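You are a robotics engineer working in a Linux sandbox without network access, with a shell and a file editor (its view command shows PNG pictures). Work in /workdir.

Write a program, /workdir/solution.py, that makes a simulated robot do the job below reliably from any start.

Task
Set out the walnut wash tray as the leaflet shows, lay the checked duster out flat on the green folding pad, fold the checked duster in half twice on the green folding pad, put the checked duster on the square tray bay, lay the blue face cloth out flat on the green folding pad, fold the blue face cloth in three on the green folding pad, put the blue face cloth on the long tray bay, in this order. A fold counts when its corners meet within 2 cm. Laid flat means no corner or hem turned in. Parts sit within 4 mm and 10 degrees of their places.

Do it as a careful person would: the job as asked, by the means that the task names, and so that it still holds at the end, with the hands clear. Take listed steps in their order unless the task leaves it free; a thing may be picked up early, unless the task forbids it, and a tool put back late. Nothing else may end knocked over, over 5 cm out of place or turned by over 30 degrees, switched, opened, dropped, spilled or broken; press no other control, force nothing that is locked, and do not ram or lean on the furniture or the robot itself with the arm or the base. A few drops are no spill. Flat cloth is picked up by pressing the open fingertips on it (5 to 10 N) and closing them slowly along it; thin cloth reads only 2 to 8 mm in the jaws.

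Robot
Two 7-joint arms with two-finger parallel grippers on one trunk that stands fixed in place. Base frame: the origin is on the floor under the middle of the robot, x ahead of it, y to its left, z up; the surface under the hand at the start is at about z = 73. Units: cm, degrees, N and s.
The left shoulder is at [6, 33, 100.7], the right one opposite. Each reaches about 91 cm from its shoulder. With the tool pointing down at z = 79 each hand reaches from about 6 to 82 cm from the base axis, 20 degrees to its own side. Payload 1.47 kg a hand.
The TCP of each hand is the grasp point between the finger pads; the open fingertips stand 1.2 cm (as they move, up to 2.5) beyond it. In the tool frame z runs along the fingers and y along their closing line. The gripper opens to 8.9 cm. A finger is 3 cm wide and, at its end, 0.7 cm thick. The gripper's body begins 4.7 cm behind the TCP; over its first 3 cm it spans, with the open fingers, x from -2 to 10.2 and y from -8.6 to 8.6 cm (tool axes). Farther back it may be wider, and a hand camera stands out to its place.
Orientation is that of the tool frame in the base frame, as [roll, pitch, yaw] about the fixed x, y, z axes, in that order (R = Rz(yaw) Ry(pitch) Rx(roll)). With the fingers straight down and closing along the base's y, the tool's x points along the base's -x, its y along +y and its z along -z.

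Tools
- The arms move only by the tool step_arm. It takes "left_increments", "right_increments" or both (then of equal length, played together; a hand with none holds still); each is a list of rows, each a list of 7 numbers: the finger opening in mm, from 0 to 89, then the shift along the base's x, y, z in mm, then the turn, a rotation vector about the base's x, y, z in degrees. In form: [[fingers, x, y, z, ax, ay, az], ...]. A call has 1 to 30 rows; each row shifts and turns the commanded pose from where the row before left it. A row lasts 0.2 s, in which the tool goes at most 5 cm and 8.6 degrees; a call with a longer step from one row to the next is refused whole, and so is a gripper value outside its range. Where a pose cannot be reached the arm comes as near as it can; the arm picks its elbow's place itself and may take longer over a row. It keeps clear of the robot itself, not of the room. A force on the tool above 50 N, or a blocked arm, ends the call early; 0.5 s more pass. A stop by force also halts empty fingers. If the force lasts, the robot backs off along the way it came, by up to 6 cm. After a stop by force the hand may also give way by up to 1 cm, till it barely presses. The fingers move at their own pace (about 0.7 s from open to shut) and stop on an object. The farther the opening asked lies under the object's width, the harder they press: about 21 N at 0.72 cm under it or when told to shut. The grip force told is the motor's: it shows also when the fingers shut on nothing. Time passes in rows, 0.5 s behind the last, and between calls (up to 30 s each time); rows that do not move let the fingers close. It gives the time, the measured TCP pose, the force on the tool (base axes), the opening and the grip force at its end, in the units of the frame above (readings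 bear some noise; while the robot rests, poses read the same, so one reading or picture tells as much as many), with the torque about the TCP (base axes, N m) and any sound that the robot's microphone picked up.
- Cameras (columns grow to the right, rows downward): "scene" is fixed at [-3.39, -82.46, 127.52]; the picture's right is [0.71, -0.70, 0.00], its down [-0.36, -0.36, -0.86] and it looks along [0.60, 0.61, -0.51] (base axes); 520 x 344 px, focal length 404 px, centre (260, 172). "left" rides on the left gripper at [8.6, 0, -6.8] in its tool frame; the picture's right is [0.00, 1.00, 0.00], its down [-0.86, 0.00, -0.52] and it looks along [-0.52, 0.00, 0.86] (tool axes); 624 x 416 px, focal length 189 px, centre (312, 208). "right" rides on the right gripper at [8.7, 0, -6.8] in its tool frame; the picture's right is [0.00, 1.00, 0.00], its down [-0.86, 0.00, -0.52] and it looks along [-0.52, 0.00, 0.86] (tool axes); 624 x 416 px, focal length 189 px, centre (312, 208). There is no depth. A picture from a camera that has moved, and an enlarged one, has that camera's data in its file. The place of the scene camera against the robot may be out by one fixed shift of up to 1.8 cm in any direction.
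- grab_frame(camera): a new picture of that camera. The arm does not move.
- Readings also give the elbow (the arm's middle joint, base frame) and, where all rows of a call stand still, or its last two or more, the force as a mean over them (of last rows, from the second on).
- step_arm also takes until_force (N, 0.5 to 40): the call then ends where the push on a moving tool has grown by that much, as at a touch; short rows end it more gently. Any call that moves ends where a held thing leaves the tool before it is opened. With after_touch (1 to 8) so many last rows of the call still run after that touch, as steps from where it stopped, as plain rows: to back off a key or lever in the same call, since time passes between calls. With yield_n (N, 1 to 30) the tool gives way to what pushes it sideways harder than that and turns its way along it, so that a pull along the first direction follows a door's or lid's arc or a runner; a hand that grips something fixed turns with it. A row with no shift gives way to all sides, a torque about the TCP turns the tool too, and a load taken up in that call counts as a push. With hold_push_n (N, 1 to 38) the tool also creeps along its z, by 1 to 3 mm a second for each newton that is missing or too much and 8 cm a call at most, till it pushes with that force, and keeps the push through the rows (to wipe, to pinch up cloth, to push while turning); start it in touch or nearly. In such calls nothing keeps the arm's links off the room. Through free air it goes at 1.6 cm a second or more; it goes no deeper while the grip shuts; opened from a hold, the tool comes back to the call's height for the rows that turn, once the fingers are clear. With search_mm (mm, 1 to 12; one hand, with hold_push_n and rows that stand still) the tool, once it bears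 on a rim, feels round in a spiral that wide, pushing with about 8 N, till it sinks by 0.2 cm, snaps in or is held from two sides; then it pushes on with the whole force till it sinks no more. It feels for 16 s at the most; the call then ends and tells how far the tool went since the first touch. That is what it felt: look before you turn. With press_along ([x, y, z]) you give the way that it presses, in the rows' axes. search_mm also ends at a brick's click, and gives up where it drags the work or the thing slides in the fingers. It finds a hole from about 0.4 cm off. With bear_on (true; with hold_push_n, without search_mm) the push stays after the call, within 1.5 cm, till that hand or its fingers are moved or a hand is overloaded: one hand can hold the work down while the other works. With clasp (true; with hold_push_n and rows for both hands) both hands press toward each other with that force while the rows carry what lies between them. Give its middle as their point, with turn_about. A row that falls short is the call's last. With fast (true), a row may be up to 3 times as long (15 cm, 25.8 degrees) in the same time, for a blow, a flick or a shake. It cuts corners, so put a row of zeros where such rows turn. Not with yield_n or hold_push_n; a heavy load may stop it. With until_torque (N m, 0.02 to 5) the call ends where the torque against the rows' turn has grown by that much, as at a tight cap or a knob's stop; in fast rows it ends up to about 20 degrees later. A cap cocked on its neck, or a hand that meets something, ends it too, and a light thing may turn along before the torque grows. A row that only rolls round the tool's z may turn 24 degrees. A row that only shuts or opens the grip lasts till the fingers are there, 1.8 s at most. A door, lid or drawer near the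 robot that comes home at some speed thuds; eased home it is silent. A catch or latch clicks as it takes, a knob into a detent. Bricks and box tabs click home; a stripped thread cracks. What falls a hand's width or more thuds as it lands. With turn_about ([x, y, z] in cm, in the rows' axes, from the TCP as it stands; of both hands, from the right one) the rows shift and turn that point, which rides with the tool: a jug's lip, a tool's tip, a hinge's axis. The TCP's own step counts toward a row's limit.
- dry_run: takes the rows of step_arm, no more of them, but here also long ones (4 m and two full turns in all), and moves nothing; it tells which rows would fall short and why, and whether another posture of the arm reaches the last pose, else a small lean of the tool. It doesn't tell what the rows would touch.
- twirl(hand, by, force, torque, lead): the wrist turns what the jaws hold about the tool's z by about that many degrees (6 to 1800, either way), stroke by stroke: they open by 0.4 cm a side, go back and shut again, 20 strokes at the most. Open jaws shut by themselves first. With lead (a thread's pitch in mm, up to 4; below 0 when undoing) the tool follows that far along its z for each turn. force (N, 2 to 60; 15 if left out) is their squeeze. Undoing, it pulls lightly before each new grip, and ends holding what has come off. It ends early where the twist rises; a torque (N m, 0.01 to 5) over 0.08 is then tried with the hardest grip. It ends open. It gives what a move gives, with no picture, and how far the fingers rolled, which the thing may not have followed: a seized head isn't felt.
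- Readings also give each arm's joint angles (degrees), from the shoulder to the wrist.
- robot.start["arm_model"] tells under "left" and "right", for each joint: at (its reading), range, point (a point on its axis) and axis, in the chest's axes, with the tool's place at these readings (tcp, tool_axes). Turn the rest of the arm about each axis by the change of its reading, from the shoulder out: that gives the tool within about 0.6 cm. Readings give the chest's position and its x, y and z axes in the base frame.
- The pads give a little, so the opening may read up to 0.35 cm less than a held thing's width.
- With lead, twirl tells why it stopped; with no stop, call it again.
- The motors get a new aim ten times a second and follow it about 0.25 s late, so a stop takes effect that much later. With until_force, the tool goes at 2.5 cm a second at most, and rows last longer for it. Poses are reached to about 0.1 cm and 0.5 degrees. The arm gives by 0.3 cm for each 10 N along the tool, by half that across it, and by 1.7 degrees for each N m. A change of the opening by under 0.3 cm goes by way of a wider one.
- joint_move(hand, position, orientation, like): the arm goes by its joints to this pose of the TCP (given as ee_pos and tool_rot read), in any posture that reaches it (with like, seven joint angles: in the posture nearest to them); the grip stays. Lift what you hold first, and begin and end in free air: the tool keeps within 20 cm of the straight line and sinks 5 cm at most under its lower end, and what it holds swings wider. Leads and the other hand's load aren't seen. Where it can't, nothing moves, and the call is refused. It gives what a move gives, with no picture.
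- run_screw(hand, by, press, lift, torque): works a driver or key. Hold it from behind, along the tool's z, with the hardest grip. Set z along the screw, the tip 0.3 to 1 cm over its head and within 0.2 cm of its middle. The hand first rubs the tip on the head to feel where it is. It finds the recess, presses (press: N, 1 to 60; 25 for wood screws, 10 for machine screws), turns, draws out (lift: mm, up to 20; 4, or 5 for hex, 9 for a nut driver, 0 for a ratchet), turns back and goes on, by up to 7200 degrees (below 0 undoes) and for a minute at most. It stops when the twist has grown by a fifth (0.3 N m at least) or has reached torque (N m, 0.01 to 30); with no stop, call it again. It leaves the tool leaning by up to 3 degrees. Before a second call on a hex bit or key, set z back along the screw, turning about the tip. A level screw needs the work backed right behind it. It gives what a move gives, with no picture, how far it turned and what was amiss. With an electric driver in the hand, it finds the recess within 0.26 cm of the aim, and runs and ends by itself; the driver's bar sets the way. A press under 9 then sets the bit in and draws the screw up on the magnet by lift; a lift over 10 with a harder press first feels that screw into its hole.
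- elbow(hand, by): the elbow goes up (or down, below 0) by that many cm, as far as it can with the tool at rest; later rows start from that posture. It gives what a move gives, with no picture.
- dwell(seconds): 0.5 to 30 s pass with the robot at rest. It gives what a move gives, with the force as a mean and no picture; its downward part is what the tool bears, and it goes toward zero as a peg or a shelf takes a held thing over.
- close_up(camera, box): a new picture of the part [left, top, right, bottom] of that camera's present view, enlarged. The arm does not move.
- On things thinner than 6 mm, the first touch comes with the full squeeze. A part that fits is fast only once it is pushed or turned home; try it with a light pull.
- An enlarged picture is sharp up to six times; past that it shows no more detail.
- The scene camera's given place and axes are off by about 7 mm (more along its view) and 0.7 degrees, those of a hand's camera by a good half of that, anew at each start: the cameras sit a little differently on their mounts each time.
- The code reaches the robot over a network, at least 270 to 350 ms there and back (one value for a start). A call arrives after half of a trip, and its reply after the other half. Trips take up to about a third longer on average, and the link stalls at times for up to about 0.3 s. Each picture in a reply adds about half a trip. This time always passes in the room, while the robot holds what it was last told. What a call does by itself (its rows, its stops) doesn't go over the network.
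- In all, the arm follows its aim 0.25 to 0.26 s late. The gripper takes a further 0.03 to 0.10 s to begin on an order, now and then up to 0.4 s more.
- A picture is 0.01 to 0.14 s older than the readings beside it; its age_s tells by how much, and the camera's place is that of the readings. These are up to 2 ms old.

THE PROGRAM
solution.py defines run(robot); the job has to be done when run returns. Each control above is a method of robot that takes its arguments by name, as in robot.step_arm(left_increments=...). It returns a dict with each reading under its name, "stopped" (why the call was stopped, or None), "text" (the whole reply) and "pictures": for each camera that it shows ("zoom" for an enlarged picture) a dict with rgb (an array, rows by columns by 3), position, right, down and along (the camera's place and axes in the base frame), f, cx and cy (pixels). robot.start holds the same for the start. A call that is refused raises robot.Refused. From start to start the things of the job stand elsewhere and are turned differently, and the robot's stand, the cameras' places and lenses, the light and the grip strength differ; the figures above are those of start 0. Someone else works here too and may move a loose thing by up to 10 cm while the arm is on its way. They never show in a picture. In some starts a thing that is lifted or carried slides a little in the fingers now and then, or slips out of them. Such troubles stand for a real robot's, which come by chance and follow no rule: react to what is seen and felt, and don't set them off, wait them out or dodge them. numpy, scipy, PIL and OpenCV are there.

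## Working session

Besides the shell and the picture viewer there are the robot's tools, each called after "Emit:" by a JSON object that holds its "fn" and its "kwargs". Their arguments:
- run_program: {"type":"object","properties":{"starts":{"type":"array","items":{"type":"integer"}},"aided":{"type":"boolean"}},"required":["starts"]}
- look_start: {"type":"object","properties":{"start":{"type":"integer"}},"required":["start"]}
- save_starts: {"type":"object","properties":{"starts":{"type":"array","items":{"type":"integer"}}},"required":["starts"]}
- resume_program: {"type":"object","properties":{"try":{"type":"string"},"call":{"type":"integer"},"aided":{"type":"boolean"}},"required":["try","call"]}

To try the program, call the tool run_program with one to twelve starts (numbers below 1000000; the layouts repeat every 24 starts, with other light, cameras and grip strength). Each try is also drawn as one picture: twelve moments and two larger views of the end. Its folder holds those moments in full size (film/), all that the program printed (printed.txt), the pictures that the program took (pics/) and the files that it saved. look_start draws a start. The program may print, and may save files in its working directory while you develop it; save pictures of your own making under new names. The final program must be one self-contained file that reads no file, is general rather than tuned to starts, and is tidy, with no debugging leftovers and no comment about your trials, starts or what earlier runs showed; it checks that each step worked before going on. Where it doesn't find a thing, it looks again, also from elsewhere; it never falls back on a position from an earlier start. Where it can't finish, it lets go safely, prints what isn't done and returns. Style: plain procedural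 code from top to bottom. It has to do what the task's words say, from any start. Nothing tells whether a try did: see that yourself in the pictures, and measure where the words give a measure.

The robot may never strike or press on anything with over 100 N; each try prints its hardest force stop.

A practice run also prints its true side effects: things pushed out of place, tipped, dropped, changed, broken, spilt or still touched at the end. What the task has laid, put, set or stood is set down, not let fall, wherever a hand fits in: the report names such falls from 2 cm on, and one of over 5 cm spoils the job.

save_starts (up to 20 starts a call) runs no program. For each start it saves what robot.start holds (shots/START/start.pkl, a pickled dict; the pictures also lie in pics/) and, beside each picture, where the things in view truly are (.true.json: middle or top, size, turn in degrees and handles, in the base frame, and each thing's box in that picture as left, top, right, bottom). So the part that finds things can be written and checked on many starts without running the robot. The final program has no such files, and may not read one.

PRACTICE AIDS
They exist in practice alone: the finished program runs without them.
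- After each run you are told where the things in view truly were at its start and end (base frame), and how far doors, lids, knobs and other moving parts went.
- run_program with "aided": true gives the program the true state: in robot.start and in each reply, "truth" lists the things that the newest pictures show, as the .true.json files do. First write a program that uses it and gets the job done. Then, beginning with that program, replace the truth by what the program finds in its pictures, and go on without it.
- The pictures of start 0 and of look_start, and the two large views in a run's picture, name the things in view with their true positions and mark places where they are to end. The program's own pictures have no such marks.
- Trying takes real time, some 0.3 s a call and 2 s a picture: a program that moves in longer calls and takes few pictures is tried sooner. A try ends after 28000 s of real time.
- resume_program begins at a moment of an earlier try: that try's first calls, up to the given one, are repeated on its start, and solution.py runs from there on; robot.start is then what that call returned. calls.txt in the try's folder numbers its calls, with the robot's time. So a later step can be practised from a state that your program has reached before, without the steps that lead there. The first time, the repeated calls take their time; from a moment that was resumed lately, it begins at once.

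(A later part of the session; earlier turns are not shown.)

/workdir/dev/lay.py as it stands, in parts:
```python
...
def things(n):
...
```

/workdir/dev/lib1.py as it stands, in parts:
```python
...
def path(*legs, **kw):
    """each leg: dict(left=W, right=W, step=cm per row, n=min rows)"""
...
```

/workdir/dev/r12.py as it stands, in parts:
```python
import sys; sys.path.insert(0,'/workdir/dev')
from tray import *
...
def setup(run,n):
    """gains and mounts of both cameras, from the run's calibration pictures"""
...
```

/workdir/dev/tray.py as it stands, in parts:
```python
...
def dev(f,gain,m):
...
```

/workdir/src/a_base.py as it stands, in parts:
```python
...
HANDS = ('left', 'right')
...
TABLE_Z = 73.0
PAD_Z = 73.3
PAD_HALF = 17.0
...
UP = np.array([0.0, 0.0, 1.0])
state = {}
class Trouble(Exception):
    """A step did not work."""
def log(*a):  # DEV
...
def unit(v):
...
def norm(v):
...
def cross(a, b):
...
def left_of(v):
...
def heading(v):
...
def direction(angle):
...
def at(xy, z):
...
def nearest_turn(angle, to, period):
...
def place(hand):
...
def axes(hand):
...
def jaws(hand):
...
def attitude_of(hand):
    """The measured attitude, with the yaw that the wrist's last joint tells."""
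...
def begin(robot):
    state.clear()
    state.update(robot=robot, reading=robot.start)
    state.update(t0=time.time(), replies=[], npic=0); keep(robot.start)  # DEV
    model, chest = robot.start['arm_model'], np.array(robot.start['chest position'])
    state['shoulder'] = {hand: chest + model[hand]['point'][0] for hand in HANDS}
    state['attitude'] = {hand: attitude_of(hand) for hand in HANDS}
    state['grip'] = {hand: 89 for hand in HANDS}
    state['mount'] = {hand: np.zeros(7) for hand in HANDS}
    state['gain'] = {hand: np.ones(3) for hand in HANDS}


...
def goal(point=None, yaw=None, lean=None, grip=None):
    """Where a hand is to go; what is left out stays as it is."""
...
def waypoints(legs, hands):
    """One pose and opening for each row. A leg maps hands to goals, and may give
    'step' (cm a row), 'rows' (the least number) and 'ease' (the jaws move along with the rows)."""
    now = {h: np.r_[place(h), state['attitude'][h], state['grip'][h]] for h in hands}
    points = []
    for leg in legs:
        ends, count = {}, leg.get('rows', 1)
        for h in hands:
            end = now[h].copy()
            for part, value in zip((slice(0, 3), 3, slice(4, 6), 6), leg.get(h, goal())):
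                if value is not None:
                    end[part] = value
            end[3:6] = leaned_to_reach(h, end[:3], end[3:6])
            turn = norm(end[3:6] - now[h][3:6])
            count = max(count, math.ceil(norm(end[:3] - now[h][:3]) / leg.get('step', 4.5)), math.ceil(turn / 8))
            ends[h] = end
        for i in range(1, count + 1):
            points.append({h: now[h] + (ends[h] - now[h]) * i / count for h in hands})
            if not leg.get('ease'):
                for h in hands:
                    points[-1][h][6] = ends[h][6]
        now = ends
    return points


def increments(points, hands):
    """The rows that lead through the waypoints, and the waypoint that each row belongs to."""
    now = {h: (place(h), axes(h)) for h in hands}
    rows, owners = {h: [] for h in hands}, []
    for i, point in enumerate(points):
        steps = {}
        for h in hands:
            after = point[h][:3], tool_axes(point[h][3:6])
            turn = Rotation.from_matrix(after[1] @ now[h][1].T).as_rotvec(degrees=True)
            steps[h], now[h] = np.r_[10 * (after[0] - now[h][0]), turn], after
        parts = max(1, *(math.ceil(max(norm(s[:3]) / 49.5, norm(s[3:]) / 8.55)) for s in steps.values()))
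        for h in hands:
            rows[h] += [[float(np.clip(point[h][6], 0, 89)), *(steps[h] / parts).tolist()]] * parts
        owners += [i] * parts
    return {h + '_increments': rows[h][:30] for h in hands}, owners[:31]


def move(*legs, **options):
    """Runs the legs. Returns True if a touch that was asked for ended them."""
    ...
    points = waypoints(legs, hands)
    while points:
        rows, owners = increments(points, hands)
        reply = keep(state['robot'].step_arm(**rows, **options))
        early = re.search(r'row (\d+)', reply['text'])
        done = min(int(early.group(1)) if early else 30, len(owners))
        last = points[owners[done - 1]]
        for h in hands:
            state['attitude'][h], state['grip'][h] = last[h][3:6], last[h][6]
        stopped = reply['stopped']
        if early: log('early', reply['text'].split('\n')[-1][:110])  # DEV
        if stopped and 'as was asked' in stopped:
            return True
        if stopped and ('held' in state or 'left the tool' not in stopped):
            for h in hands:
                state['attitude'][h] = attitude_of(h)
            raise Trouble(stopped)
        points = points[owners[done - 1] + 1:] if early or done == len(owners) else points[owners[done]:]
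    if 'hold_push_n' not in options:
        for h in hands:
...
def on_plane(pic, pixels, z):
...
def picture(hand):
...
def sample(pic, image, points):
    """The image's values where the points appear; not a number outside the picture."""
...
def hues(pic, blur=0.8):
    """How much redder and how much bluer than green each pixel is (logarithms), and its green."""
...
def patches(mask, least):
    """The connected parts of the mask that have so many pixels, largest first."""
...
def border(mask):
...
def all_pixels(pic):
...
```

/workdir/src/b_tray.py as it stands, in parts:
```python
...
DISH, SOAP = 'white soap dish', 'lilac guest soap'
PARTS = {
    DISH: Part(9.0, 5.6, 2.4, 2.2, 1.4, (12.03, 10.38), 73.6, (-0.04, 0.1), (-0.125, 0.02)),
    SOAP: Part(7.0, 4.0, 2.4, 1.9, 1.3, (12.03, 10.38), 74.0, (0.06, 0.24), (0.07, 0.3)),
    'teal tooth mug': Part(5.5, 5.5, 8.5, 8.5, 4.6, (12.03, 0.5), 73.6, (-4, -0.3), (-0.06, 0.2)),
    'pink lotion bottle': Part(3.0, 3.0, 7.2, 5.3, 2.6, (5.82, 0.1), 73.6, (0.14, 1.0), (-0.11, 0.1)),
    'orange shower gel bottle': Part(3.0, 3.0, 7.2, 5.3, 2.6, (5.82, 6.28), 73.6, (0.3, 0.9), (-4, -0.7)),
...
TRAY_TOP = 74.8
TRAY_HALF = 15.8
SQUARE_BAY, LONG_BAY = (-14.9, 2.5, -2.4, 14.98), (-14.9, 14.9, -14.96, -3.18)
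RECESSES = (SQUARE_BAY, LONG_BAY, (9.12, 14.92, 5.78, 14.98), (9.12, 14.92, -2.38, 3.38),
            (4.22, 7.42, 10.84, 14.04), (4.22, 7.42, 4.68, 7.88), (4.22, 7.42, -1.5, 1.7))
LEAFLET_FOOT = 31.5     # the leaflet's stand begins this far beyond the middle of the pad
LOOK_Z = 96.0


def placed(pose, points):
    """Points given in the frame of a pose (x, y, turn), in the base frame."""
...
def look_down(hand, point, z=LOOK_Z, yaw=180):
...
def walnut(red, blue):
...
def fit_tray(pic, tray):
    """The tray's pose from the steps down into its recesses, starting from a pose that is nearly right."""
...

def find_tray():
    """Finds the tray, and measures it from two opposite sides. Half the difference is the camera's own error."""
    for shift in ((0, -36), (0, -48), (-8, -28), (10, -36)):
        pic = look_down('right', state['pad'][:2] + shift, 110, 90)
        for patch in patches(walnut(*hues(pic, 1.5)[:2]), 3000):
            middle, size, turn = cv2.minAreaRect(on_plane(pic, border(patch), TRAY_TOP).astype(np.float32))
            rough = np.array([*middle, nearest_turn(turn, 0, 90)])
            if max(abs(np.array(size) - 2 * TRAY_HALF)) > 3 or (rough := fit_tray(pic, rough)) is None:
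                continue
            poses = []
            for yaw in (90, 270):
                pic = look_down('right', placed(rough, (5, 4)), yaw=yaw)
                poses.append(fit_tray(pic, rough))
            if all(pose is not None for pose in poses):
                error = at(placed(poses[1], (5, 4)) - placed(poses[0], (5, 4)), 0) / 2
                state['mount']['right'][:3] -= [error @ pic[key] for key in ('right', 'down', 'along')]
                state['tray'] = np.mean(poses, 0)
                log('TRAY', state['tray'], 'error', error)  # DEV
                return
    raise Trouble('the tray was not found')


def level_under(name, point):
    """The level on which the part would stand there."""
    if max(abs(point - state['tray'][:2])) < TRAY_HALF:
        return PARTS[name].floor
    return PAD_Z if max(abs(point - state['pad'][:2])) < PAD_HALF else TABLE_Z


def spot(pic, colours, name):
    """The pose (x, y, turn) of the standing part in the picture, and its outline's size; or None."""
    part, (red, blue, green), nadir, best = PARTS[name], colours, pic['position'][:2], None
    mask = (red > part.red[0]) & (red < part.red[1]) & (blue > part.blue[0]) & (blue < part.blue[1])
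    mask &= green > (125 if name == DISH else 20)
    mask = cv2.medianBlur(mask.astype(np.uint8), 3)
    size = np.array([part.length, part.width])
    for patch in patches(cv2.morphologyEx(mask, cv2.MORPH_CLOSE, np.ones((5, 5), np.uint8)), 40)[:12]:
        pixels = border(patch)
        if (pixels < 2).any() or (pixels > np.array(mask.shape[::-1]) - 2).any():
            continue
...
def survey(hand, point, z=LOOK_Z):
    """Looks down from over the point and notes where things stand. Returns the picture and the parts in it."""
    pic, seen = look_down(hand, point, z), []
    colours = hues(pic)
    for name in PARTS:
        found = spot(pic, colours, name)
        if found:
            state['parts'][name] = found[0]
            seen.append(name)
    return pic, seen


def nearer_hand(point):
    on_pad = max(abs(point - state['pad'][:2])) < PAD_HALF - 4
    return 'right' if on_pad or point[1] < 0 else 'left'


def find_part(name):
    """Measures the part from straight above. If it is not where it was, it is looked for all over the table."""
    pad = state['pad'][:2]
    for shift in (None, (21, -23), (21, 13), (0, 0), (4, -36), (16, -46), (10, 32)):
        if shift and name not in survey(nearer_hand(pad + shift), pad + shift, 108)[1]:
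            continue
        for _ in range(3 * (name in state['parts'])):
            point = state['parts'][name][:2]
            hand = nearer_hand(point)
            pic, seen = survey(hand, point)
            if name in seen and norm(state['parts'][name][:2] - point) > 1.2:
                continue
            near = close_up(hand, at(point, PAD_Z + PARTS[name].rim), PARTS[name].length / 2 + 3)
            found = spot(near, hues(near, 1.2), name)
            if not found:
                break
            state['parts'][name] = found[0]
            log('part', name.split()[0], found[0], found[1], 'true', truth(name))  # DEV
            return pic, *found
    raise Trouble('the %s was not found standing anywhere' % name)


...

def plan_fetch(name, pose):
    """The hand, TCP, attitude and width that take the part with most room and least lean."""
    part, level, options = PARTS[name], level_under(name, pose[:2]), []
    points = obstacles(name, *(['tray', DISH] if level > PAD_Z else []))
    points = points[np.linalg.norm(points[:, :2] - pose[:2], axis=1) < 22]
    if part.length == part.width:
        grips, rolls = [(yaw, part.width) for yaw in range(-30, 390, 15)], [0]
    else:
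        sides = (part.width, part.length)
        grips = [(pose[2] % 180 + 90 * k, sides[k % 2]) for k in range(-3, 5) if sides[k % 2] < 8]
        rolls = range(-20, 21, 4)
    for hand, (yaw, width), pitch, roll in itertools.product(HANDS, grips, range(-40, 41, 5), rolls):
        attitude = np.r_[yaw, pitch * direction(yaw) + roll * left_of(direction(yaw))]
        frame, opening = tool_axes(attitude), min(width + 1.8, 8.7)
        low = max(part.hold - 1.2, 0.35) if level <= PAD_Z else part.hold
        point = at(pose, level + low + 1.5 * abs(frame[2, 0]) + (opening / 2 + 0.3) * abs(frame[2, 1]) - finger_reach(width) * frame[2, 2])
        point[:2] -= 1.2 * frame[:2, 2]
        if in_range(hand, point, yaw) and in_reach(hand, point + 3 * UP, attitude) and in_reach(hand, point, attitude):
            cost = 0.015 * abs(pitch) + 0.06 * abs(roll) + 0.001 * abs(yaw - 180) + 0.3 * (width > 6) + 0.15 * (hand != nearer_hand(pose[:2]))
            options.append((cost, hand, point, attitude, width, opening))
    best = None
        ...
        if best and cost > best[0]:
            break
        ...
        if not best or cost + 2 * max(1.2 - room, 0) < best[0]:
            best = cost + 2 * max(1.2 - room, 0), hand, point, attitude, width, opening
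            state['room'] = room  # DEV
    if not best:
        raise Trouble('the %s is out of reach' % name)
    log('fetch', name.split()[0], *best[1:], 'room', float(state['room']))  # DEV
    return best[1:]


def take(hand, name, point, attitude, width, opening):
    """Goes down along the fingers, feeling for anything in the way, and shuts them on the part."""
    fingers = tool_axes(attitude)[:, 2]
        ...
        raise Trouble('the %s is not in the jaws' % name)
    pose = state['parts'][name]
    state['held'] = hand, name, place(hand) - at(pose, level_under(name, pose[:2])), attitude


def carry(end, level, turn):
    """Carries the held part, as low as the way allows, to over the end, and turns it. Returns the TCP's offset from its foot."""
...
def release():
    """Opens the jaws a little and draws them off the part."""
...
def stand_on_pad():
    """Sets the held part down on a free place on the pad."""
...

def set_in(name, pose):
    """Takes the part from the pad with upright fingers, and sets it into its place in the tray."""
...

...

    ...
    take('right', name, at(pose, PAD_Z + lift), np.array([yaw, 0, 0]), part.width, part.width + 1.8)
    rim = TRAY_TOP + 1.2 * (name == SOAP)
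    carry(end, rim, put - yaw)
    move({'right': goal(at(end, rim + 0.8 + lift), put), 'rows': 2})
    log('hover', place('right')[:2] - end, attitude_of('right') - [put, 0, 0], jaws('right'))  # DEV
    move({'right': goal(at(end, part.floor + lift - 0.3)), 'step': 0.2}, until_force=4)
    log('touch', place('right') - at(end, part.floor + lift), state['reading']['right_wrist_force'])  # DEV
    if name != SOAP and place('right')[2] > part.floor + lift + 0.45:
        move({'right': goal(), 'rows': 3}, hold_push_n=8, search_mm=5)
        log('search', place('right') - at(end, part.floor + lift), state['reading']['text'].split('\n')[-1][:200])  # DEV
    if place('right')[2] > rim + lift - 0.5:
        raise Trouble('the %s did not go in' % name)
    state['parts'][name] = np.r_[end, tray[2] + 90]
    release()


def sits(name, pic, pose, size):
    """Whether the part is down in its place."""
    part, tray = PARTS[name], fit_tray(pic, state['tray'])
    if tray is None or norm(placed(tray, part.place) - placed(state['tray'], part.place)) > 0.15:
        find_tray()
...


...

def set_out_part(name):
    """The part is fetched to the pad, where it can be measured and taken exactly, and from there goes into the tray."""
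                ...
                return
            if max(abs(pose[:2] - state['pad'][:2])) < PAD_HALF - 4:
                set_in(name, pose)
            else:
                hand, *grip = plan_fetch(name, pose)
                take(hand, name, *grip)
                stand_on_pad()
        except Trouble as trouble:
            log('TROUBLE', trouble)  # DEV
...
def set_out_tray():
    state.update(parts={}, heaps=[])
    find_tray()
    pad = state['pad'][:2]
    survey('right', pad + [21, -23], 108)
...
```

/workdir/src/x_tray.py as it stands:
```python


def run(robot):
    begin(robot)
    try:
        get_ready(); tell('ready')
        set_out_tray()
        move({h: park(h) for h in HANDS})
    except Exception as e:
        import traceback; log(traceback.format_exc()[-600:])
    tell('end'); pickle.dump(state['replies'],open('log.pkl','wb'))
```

```bash
cd /workdir; cat > dev/ed.py <<'E'
class Ed:
    def __init__(s,p): s.p='/workdir/src/'+p; s.s=open(s.p).read()
    def rep(s,a,b):
        assert s.s.count(a)==1,(a,s.s.count(a)); s.s=s.s.replace(a,b)
    def fn(s,name,new):
        """replace a whole top-level function"""
        i=s.s.index('def '+name+'('); j=s.s.find('\n\n\n',i); j=len(s.s.rstrip('\n')) if j<0 else j
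        if new: s.s=s.s[:i]+new.strip('\n')+s.s[j:]
        else: s.s=s.s[:i]+s.s[j+3:]
    def save(s): open(s.p,'w').write(s.s)
E
python3 - <<'E'
import sys; sys.path.insert(0,'/workdir/dev')
from ed import Ed
a=Ed('a_base.py')
a.rep("""    state['grip'] = {hand: 89 for hand in HANDS}
""","""    state['grip'] = {hand: 89 for hand in HANDS}
    state['aim'] = {hand: place(hand) for hand in HANDS}
""")
a.rep("""def increments(points, hands):""","""def aim(hand):
    \"\"\"The commanded place, which the measured one scatters about by a millimetre.\"\"\"
    off = state['aim'][hand] - place(hand)
    return place(hand) + 0.7 * off * (abs(off) < 0.25)


def increments(points, hands):""")
a.rep("now = {h: (place(h), axes(h)) for h in hands}","now = {h: (aim(h), axes(h)) for h in hands}")
a.rep("now = {h: np.r_[place(h), state['attitude'][h]","now = {h: np.r_[aim(h), state['attitude'][h]")
a.rep("state['attitude'][h], state['grip'][h] = last[h][3:6], last[h][6]","state['aim'][h], state['attitude'][h], state['grip'][h] = last[h][:3], last[h][3:6], last[h][6]")
a.rep("if stopped and 'as was asked' in stopped:","if stopped and ('as was asked' in stopped or 'it sank' in stopped):")
a.rep("if early: log('early'","if early and not stopped: log('early'")
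a.save()
b=Ed('b_tray.py')
b.rep("(12.03, 10.38), 73.6","(12.05, 10.41), 73.6"); b.rep("1.3, (12.03, 10.38), 74.0","1.35, (12.05, 10.41), 74.8")
b.rep("(12.03, 0.5)","(12.04, 0.48)")
b.rep("LEAFLET_FOOT = 31.5     # the leaflet's stand begins this far beyond the middle of the pad\n","")
b.rep("LOOK_Z = 96.0\n","""LOOK_Z = 96.0
PECKS = [(0, 0), (0, 0)] + [radius * np.array([math.cos(angle), math.sin(angle)]) for radius, angle in zip(np.linspace(0.08, 0.24, 12), np.arange(12) * 2.4)]
""")
b.fn('find_tray','''
def find_tray():
    for shift in ((0, -36), (0, -48), (-8, -28), (10, -36)):
        pic = look_down('right', state['pad'][:2] + shift, 110)
        for patch in patches(walnut(*hues(pic, 1.5)[:2]), 3000):
            middle, size, turn = cv2.minAreaRect(on_plane(pic, border(patch), TRAY_TOP).astype(np.float32))
            tray = fit_tray(pic, np.array([*middle, nearest_turn(turn, 0, 90)]))
            if tray is not None and max(abs(np.array(size) - 2 * TRAY_HALF)) < 3:
                tray = fit_tray(look_down('right', placed(tray, (9, 7))), tray)
            if tray is not None:
                state['tray'] = tray
                return
    raise Trouble('the tray was not found')


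def white(red, blue, green):
    return (red > -0.04) & (red < 0.1) & (blue > -0.125) & (blue < 0.08) & (green > 110)


def find_leaflet():
    """Notes the two ends of the line on which the leaflet stands."""
    pad = state['pad'][:2]
    for shift in ((18, -4), (10, -4), (18, -16)):
        look_down('right', pad + shift, 112)
        pic = picture('right')
        beyond = on_plane(pic, all_pixels(pic), TABLE_Z)[..., 0] > pad[0] + 22
        for patch in patches(white(*hues(pic)) & beyond, 1500)[:1]:
            line = on_plane(pic, border(patch), TABLE_Z)
            strips = np.round(line[:, 1])
            foot = np.array([[line[strips == y, 0].min(), y] for y in np.unique(strips)])
            foot = foot[abs(foot[:, 0] - np.percentile(foot[:, 0], 30)) < 2]
            slope = least_squares(lambda k: foot[:, 0] - k[0] * foot[:, 1] - k[1], [0, np.median(foot[:, 0])], loss='cauchy', f_scale=0.2)
            ends = foot[abs(slope.fun) < 0.5, 1][[0, -1]] + [-0.5, 0.5]
            log('leaflet', np.c_[np.polyval(slope.x, ends), ends] - pad)  # DEV
            if ends[1] - ends[0] > 30:
                state['leaflet'] = np.c_[np.polyval(slope.x, ends), ends]
                return
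    raise Trouble('the leaflet was not found')
''')
b.fn('spot','''
def spot(pic, colours, name, tolerance):
    """The pose (x, y, turn) of the standing part in the picture, and its outline's size; or None."""
    part, (red, blue, green), nadir, best = PARTS[name], colours, pic['position'][:2], None
    mask = (red > part.red[0]) & (red < part.red[1]) & (blue > part.blue[0]) & (blue < part.blue[1])
    mask = cv2.medianBlur((mask & (green > (125 if name == DISH else 20))).astype(np.uint8), 3)
    size, bottle, (right, left) = np.array([part.length, part.width]), 'bottle' in name, state['leaflet']
    for patch in patches(cv2.morphologyEx(mask, cv2.MORPH_CLOSE, np.ones((5, 5), np.uint8)), 40)[:12]:
        pixels = border(patch)
        if (pixels < 2).any() or (pixels > np.array(mask.shape[::-1]) - 2).any():
            continue
        level = level_under(name, on_plane(pic, pixels.mean(0), PAD_Z + part.rim))
        line = on_plane(pic, pixels, level + part.rim)
        _, sides, turn = cv2.minAreaRect(line.astype(np.float32))
        turn = heading(line.mean(0) - nadir) if part.length == part.width else turn + 90 * (sides[1] > sides[0])
        frame, depth = np.array([direction(turn), left_of(direction(turn))]), pic['position'][2] - level
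        low, high = ((line - nadir) @ frame.T).min(0), ((line - nadir) @ frame.T).max(0)
        if bottle:    # the cap hides the far side of the shoulder
            high[0] += 1.2 * np.clip((low[0] + high[0]) / 2 / (depth - part.rim) - 0.08, 0, 1)
        middle = np.where(low > 0, high - size / 2, np.where(high < 0, low + size / 2, (low + high) / 2))
        flank = np.maximum(abs(middle) - size / 2, 0) * part.rim / depth
        misfit = (np.maximum(size - (high - low), high - low - size - flank) / size).max()
        pose = np.r_[nadir + middle @ frame, turn]
        cap = np.array([at(pose[:2] + 0.4 * direction(angle), level + part.height) for angle in range(0, 360, 45)])
        if bottle:
            whole = white(*(sample(pic, image, cap) for image in colours)).mean() > 0.45
        else:
            whole = patch.sum() > 0.6 * cv2.contourArea(cv2.convexHull(pixels.astype(np.float32)))
        on_leaflet = cross(pose[:2] - right, unit(left - right)) > 0 and right[1] - 12 < pose[1] < left[1] + 12
        if misfit < tolerance and whole and not (on_leaflet and (tolerance > 0.2 and pose[0] > nadir[0] + 6)) and (best is None or misfit < best[0]):
            best = misfit, pose, high - low
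    return best and best[1:]
''')
b.rep("""    for name in PARTS:
        found = spot(pic, colours, name)
""","""    for name in state['loose']:
        found = spot(pic, colours, name, 0.3)
""")
b.rep("spot(near, hues(near, 1.2), name)","spot(near, hues(near, 1.2), name, 0.14)")
b.rep("""    pad = state['pad'][:2]
    points = [at(pad + [LEAFLET_FOOT + 0.45 * rise, y], TABLE_Z + rise) for rise in range(0, 28, 2) for y in range(-25, 21, 2)]
""","""    points = [at(foot + [0.48 * rise, 0], TABLE_Z + rise) for rise in range(0, 28, 2) for foot in np.linspace(*state['leaflet'], 24)]
""")
b.rep("range(-20, 21, 4)","range(-12, 13, 4)")
b.rep("""            best = cost + 2 * max(1.2 - room, 0), hand, point, attitude, width, opening
            state['room'] = room  # DEV
""","""            best = cost + 2 * max(1.2 - room, 0), room, hand, point, attitude, width, opening
""")
b.rep("*best[1:], 'room', float(state['room']))","*best[2:], 'room', float(best[1]))")
b.rep('"""The hand, TCP, attitude and width that take the part with most room and least lean."""','"""The room, hand, TCP, attitude, width and opening of the grip with most room and least lean."""')
b.rep("""    pose = state['parts'][name]
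    state['held'] = hand, name, place(hand) - at(pose, level_under(name, pose[:2])), attitude
""","""    pose, closing = state['parts'][name], unit(at(axes(hand)[:, 1], 0))
    offset = place(hand) - at(pose, level_under(name, pose[:2]))
    state['held'] = hand, name, offset - ((place(hand) - point) @ closing) * closing, attitude
""")
b.rep("""    rim = TRAY_TOP + 1.2 * (name == SOAP)
    carry(end, rim, put - yaw)
    move({'right': goal(at(end, rim + 0.8 + lift), put), 'rows': 2})
    log('hover', place('right')[:2] - end, attitude_of('right') - [put, 0, 0], jaws('right'))  # DEV
    move({'right': goal(at(end, part.floor + lift - 0.3)), 'step': 0.2}, until_force=4)
    log('touch', place('right') - at(end, part.floor + lift), state['reading']['right_wrist_force'])  # DEV
    if name != SOAP and place('right')[2] > part.floor + lift + 0.45:
        move({'right': goal(), 'rows': 3}, hold_push_n=8, search_mm=5)
        log('search', place('right') - at(end, part.floor + lift), state['reading']['text'].split('\\n')[-1][:200])  # DEV
    if place('right')[2] > rim + lift - 0.5:
        raise Trouble('the %s did not go in' % name)
    state['parts'][name] = np.r_[end, tray[2] + 90]
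    release()
""","""    seat = at(end, part.floor) + carry(end, part.floor + RECESS_DEPTH, put - yaw)
    if name != SOAP and state.get('map', 0) < 3:  # DEV
        state['map'] = state.get('map', 0) + 1; rng = np.random.default_rng(1); M = []  # DEV
        for i in range(24):  # DEV
            d = at(rng.uniform(-.2, .2, 2), 0); move({'right': goal(seat + d + 1.55 * UP), 'rows': 2}); move({'right': goal(seat + d + 0.7 * UP), 'step': 0.12}, until_force=2.5)  # DEV
            M.append((place('right') - seat).round(2).tolist()); move({'right': goal(at(aim('right'), seat[2] + 1.55))})  # DEV
        log('MAP', name.split()[0], put, M)  # DEV
    lower_into(name, seat)
    state['parts'][name] = np.r_[end, tray[2] + 90]
    release()
""")
b.rep("def set_in(","""def lower_into(name, seat):
    \"\"\"Lowers the held part until the TCP is at the seat. While it lands on the rim, it is tried a little aside.\"\"\"
    for shift in PECKS:
        aside = seat + at(shift, 0)
        move({'right': goal(at(aim('right'), max(place('right')[2], seat[2] + RECESS_DEPTH) + 0.3))},
             {'right': goal(aside + (RECESS_DEPTH + 0.45) * UP)})
        move({'right': goal(aside + 0.7 * UP), 'step': 0.12}, {'right': goal(aside - 0.3 * UP), 'step': 0.2}, until_force=3)
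        log('peck', place('right') - seat)  # DEV
        if place('right')[2] < seat[2] + 0.75:
            break
    else:
        move({'right': goal(), 'rows': 3}, hold_push_n=8, search_mm=5)
        log('search', place('right') - seat)  # DEV
    if place('right')[2] > seat[2] + 0.75:
        raise Trouble('the %s did not go in' % name)
    if place('right')[2] > seat[2] + 0.25:
        move({'right': goal(at(aim('right'), seat[2])), 'step': 0.15}, until_force=8)
        log('home', place('right') - seat)  # DEV


def set_in(""")
b.rep("TRAY_HALF = 15.8\n","TRAY_HALF = 15.8\nRECESS_DEPTH = 1.2\n")
b.rep("""        find_tray()
        tray = state['tray']
""","""        find_tray()
        tray = state['tray']
    state['tray'] = tray
""")
b.rep("""                hand, *grip = plan_fetch(name, pose)
                take(hand, name, *grip)
                stand_on_pad()
""","""                fetch(name, pose)
""")
b.rep("def set_out_part(name):","""def on_pad(point):
    return max(abs(point[:2] - state['pad'][:2])) < PAD_HALF - 4


def fetch(name, pose):
    \"\"\"Brings the part to the pad; or first its neighbour, if that leaves the fingers no room.\"\"\"
    room, hand, *grip = plan_fetch(name, pose)
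    gaps = {other: norm(state['parts'][other][:2] - pose[:2]) for other in state['loose']
            if other != name and other in state['parts'] and not on_pad(state['parts'][other])}
    if room < 0.3 and gaps and min(gaps.values()) < 10:
        name = min(gaps, key=gaps.get)
        room, hand, *grip = plan_fetch(name, find_part(name)[1])
    take(hand, name, *grip)
    stand_on_pad()


def set_out_part(name):""")
b.rep("if max(abs(pose[:2] - state['pad'][:2])) < PAD_HALF - 4:","if on_pad(pose):")
b.rep("""    on_pad = max(abs(point - state['pad'][:2])) < PAD_HALF - 4
    return 'right' if on_pad or""","""    return 'right' if on_pad(point) or""")
b.rep("""sits(name, pic, pose, size):
                return
""","""sits(name, pic, pose, size):
                state['loose'].remove(name)
                return
""")
b.rep("""    state.update(parts={}, heaps=[])
    find_tray()
""","""    state.update(parts={}, heaps=[], loose=list(PARTS))
    find_tray()
    find_leaflet()
""")
b.save()
E
cat src/a_base.py src/b_tray.py src/c_cloth.py src/x_tray.py > solution.py
cat > /tmp/g.py <<'E'
import sys; sys.path.insert(0,'/workdir/dev')
from r12 import *
for n in (0,1,2,4,8,12,13,14,16,17,20,22):
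    F,C=setup(f'/workdir/runs/012_start{n}',n); T=things(n)
    p=dev(F[15],*C['left'][:2]); s.look_down=lambda *a:0; s.picture=lambda h:p
    try: s.find_leaflet()
    except s.Trouble as e: print(e); s.state['leaflet']=s.state['pad'][:2]+np.array([[32.7,-24],[32.7,18]])
    out=[]
    for i,h in ((13,'right'),(14,'left')):
        p=dev(F[i],*C[h][:2]); c=s.hues(p)
        for k in s.PARTS:
            f=s.spot(p,c,k,.3)
            if f: out.append(k[:2]+'%.1f'%s.norm(f[0][:2]-T[k]['centre'][:2]))
        out.append('|')
    print(n,(s.state['leaflet']-s.state['pad'][:2]).round(1).tolist(),' '.join(out))
E
python3 /tmp/g.py
```

```text
0 [[33.7, -26.2], [33.0, 17.8]] pi0.1 or0.7 gr0.4 | wh0.1 li0.0 te0.2 pi0.1 |
1 [[33.5, -24.0], [32.8, 21.0]] te0.2 pi0.2 or0.7 gr0.1 | wh0.1 li0.1 |
2 [[33.0, -26.1], [32.8, 17.9]] te0.1 pi0.1 or0.7 gr0.8 | wh0.0 li0.1 pi0.0 |
4 [[33.5, -28.0], [32.3, 16.0]] li0.2 te0.2 or0.8 gr0.7 | wh0.1 li0.0 pi0.3 |
8 [[32.9, -28.9], [32.9, 18.1]] wh0.1 te0.2 pi0.1 or0.7 gr0.4 | wh0.1 li0.0 |
12 [[32.9, -26.0], [32.8, 18.0]] te0.2 pi0.2 or0.4 gr0.6 | wh0.1 li0.1 pi0.1 |
13 [[32.9, -27.1], [32.4, 16.9]] te0.1 pi0.1 or0.6 gr0.5 | wh0.1 li0.1 |
14 [[33.7, -22.9], [30.7, 21.1]] te0.3 or0.6 gr0.6 | wh0.1 li0.1 pi0.1 |
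16 [[32.8, -26.1], [32.9, 17.9]] pi0.4 or0.7 | wh0.0 li0.1 gr0.1 |
17 [[32.2, -25.9], [33.6, 19.1]] te0.2 pi0.3 or0.6 gr0.2 | wh0.1 li0.1 |
20 [[32.9, -26.0], [32.8, 18.0]] li0.2 te0.2 pi0.2 or0.6 gr0.5 | wh0.1 pi0.1 |
22 [[33.1, -26.2], [33.0, 17.8]] te0.2 pi0.3 or0.6 gr0.9 | wh0.1 li0.1 te0.1 |
```

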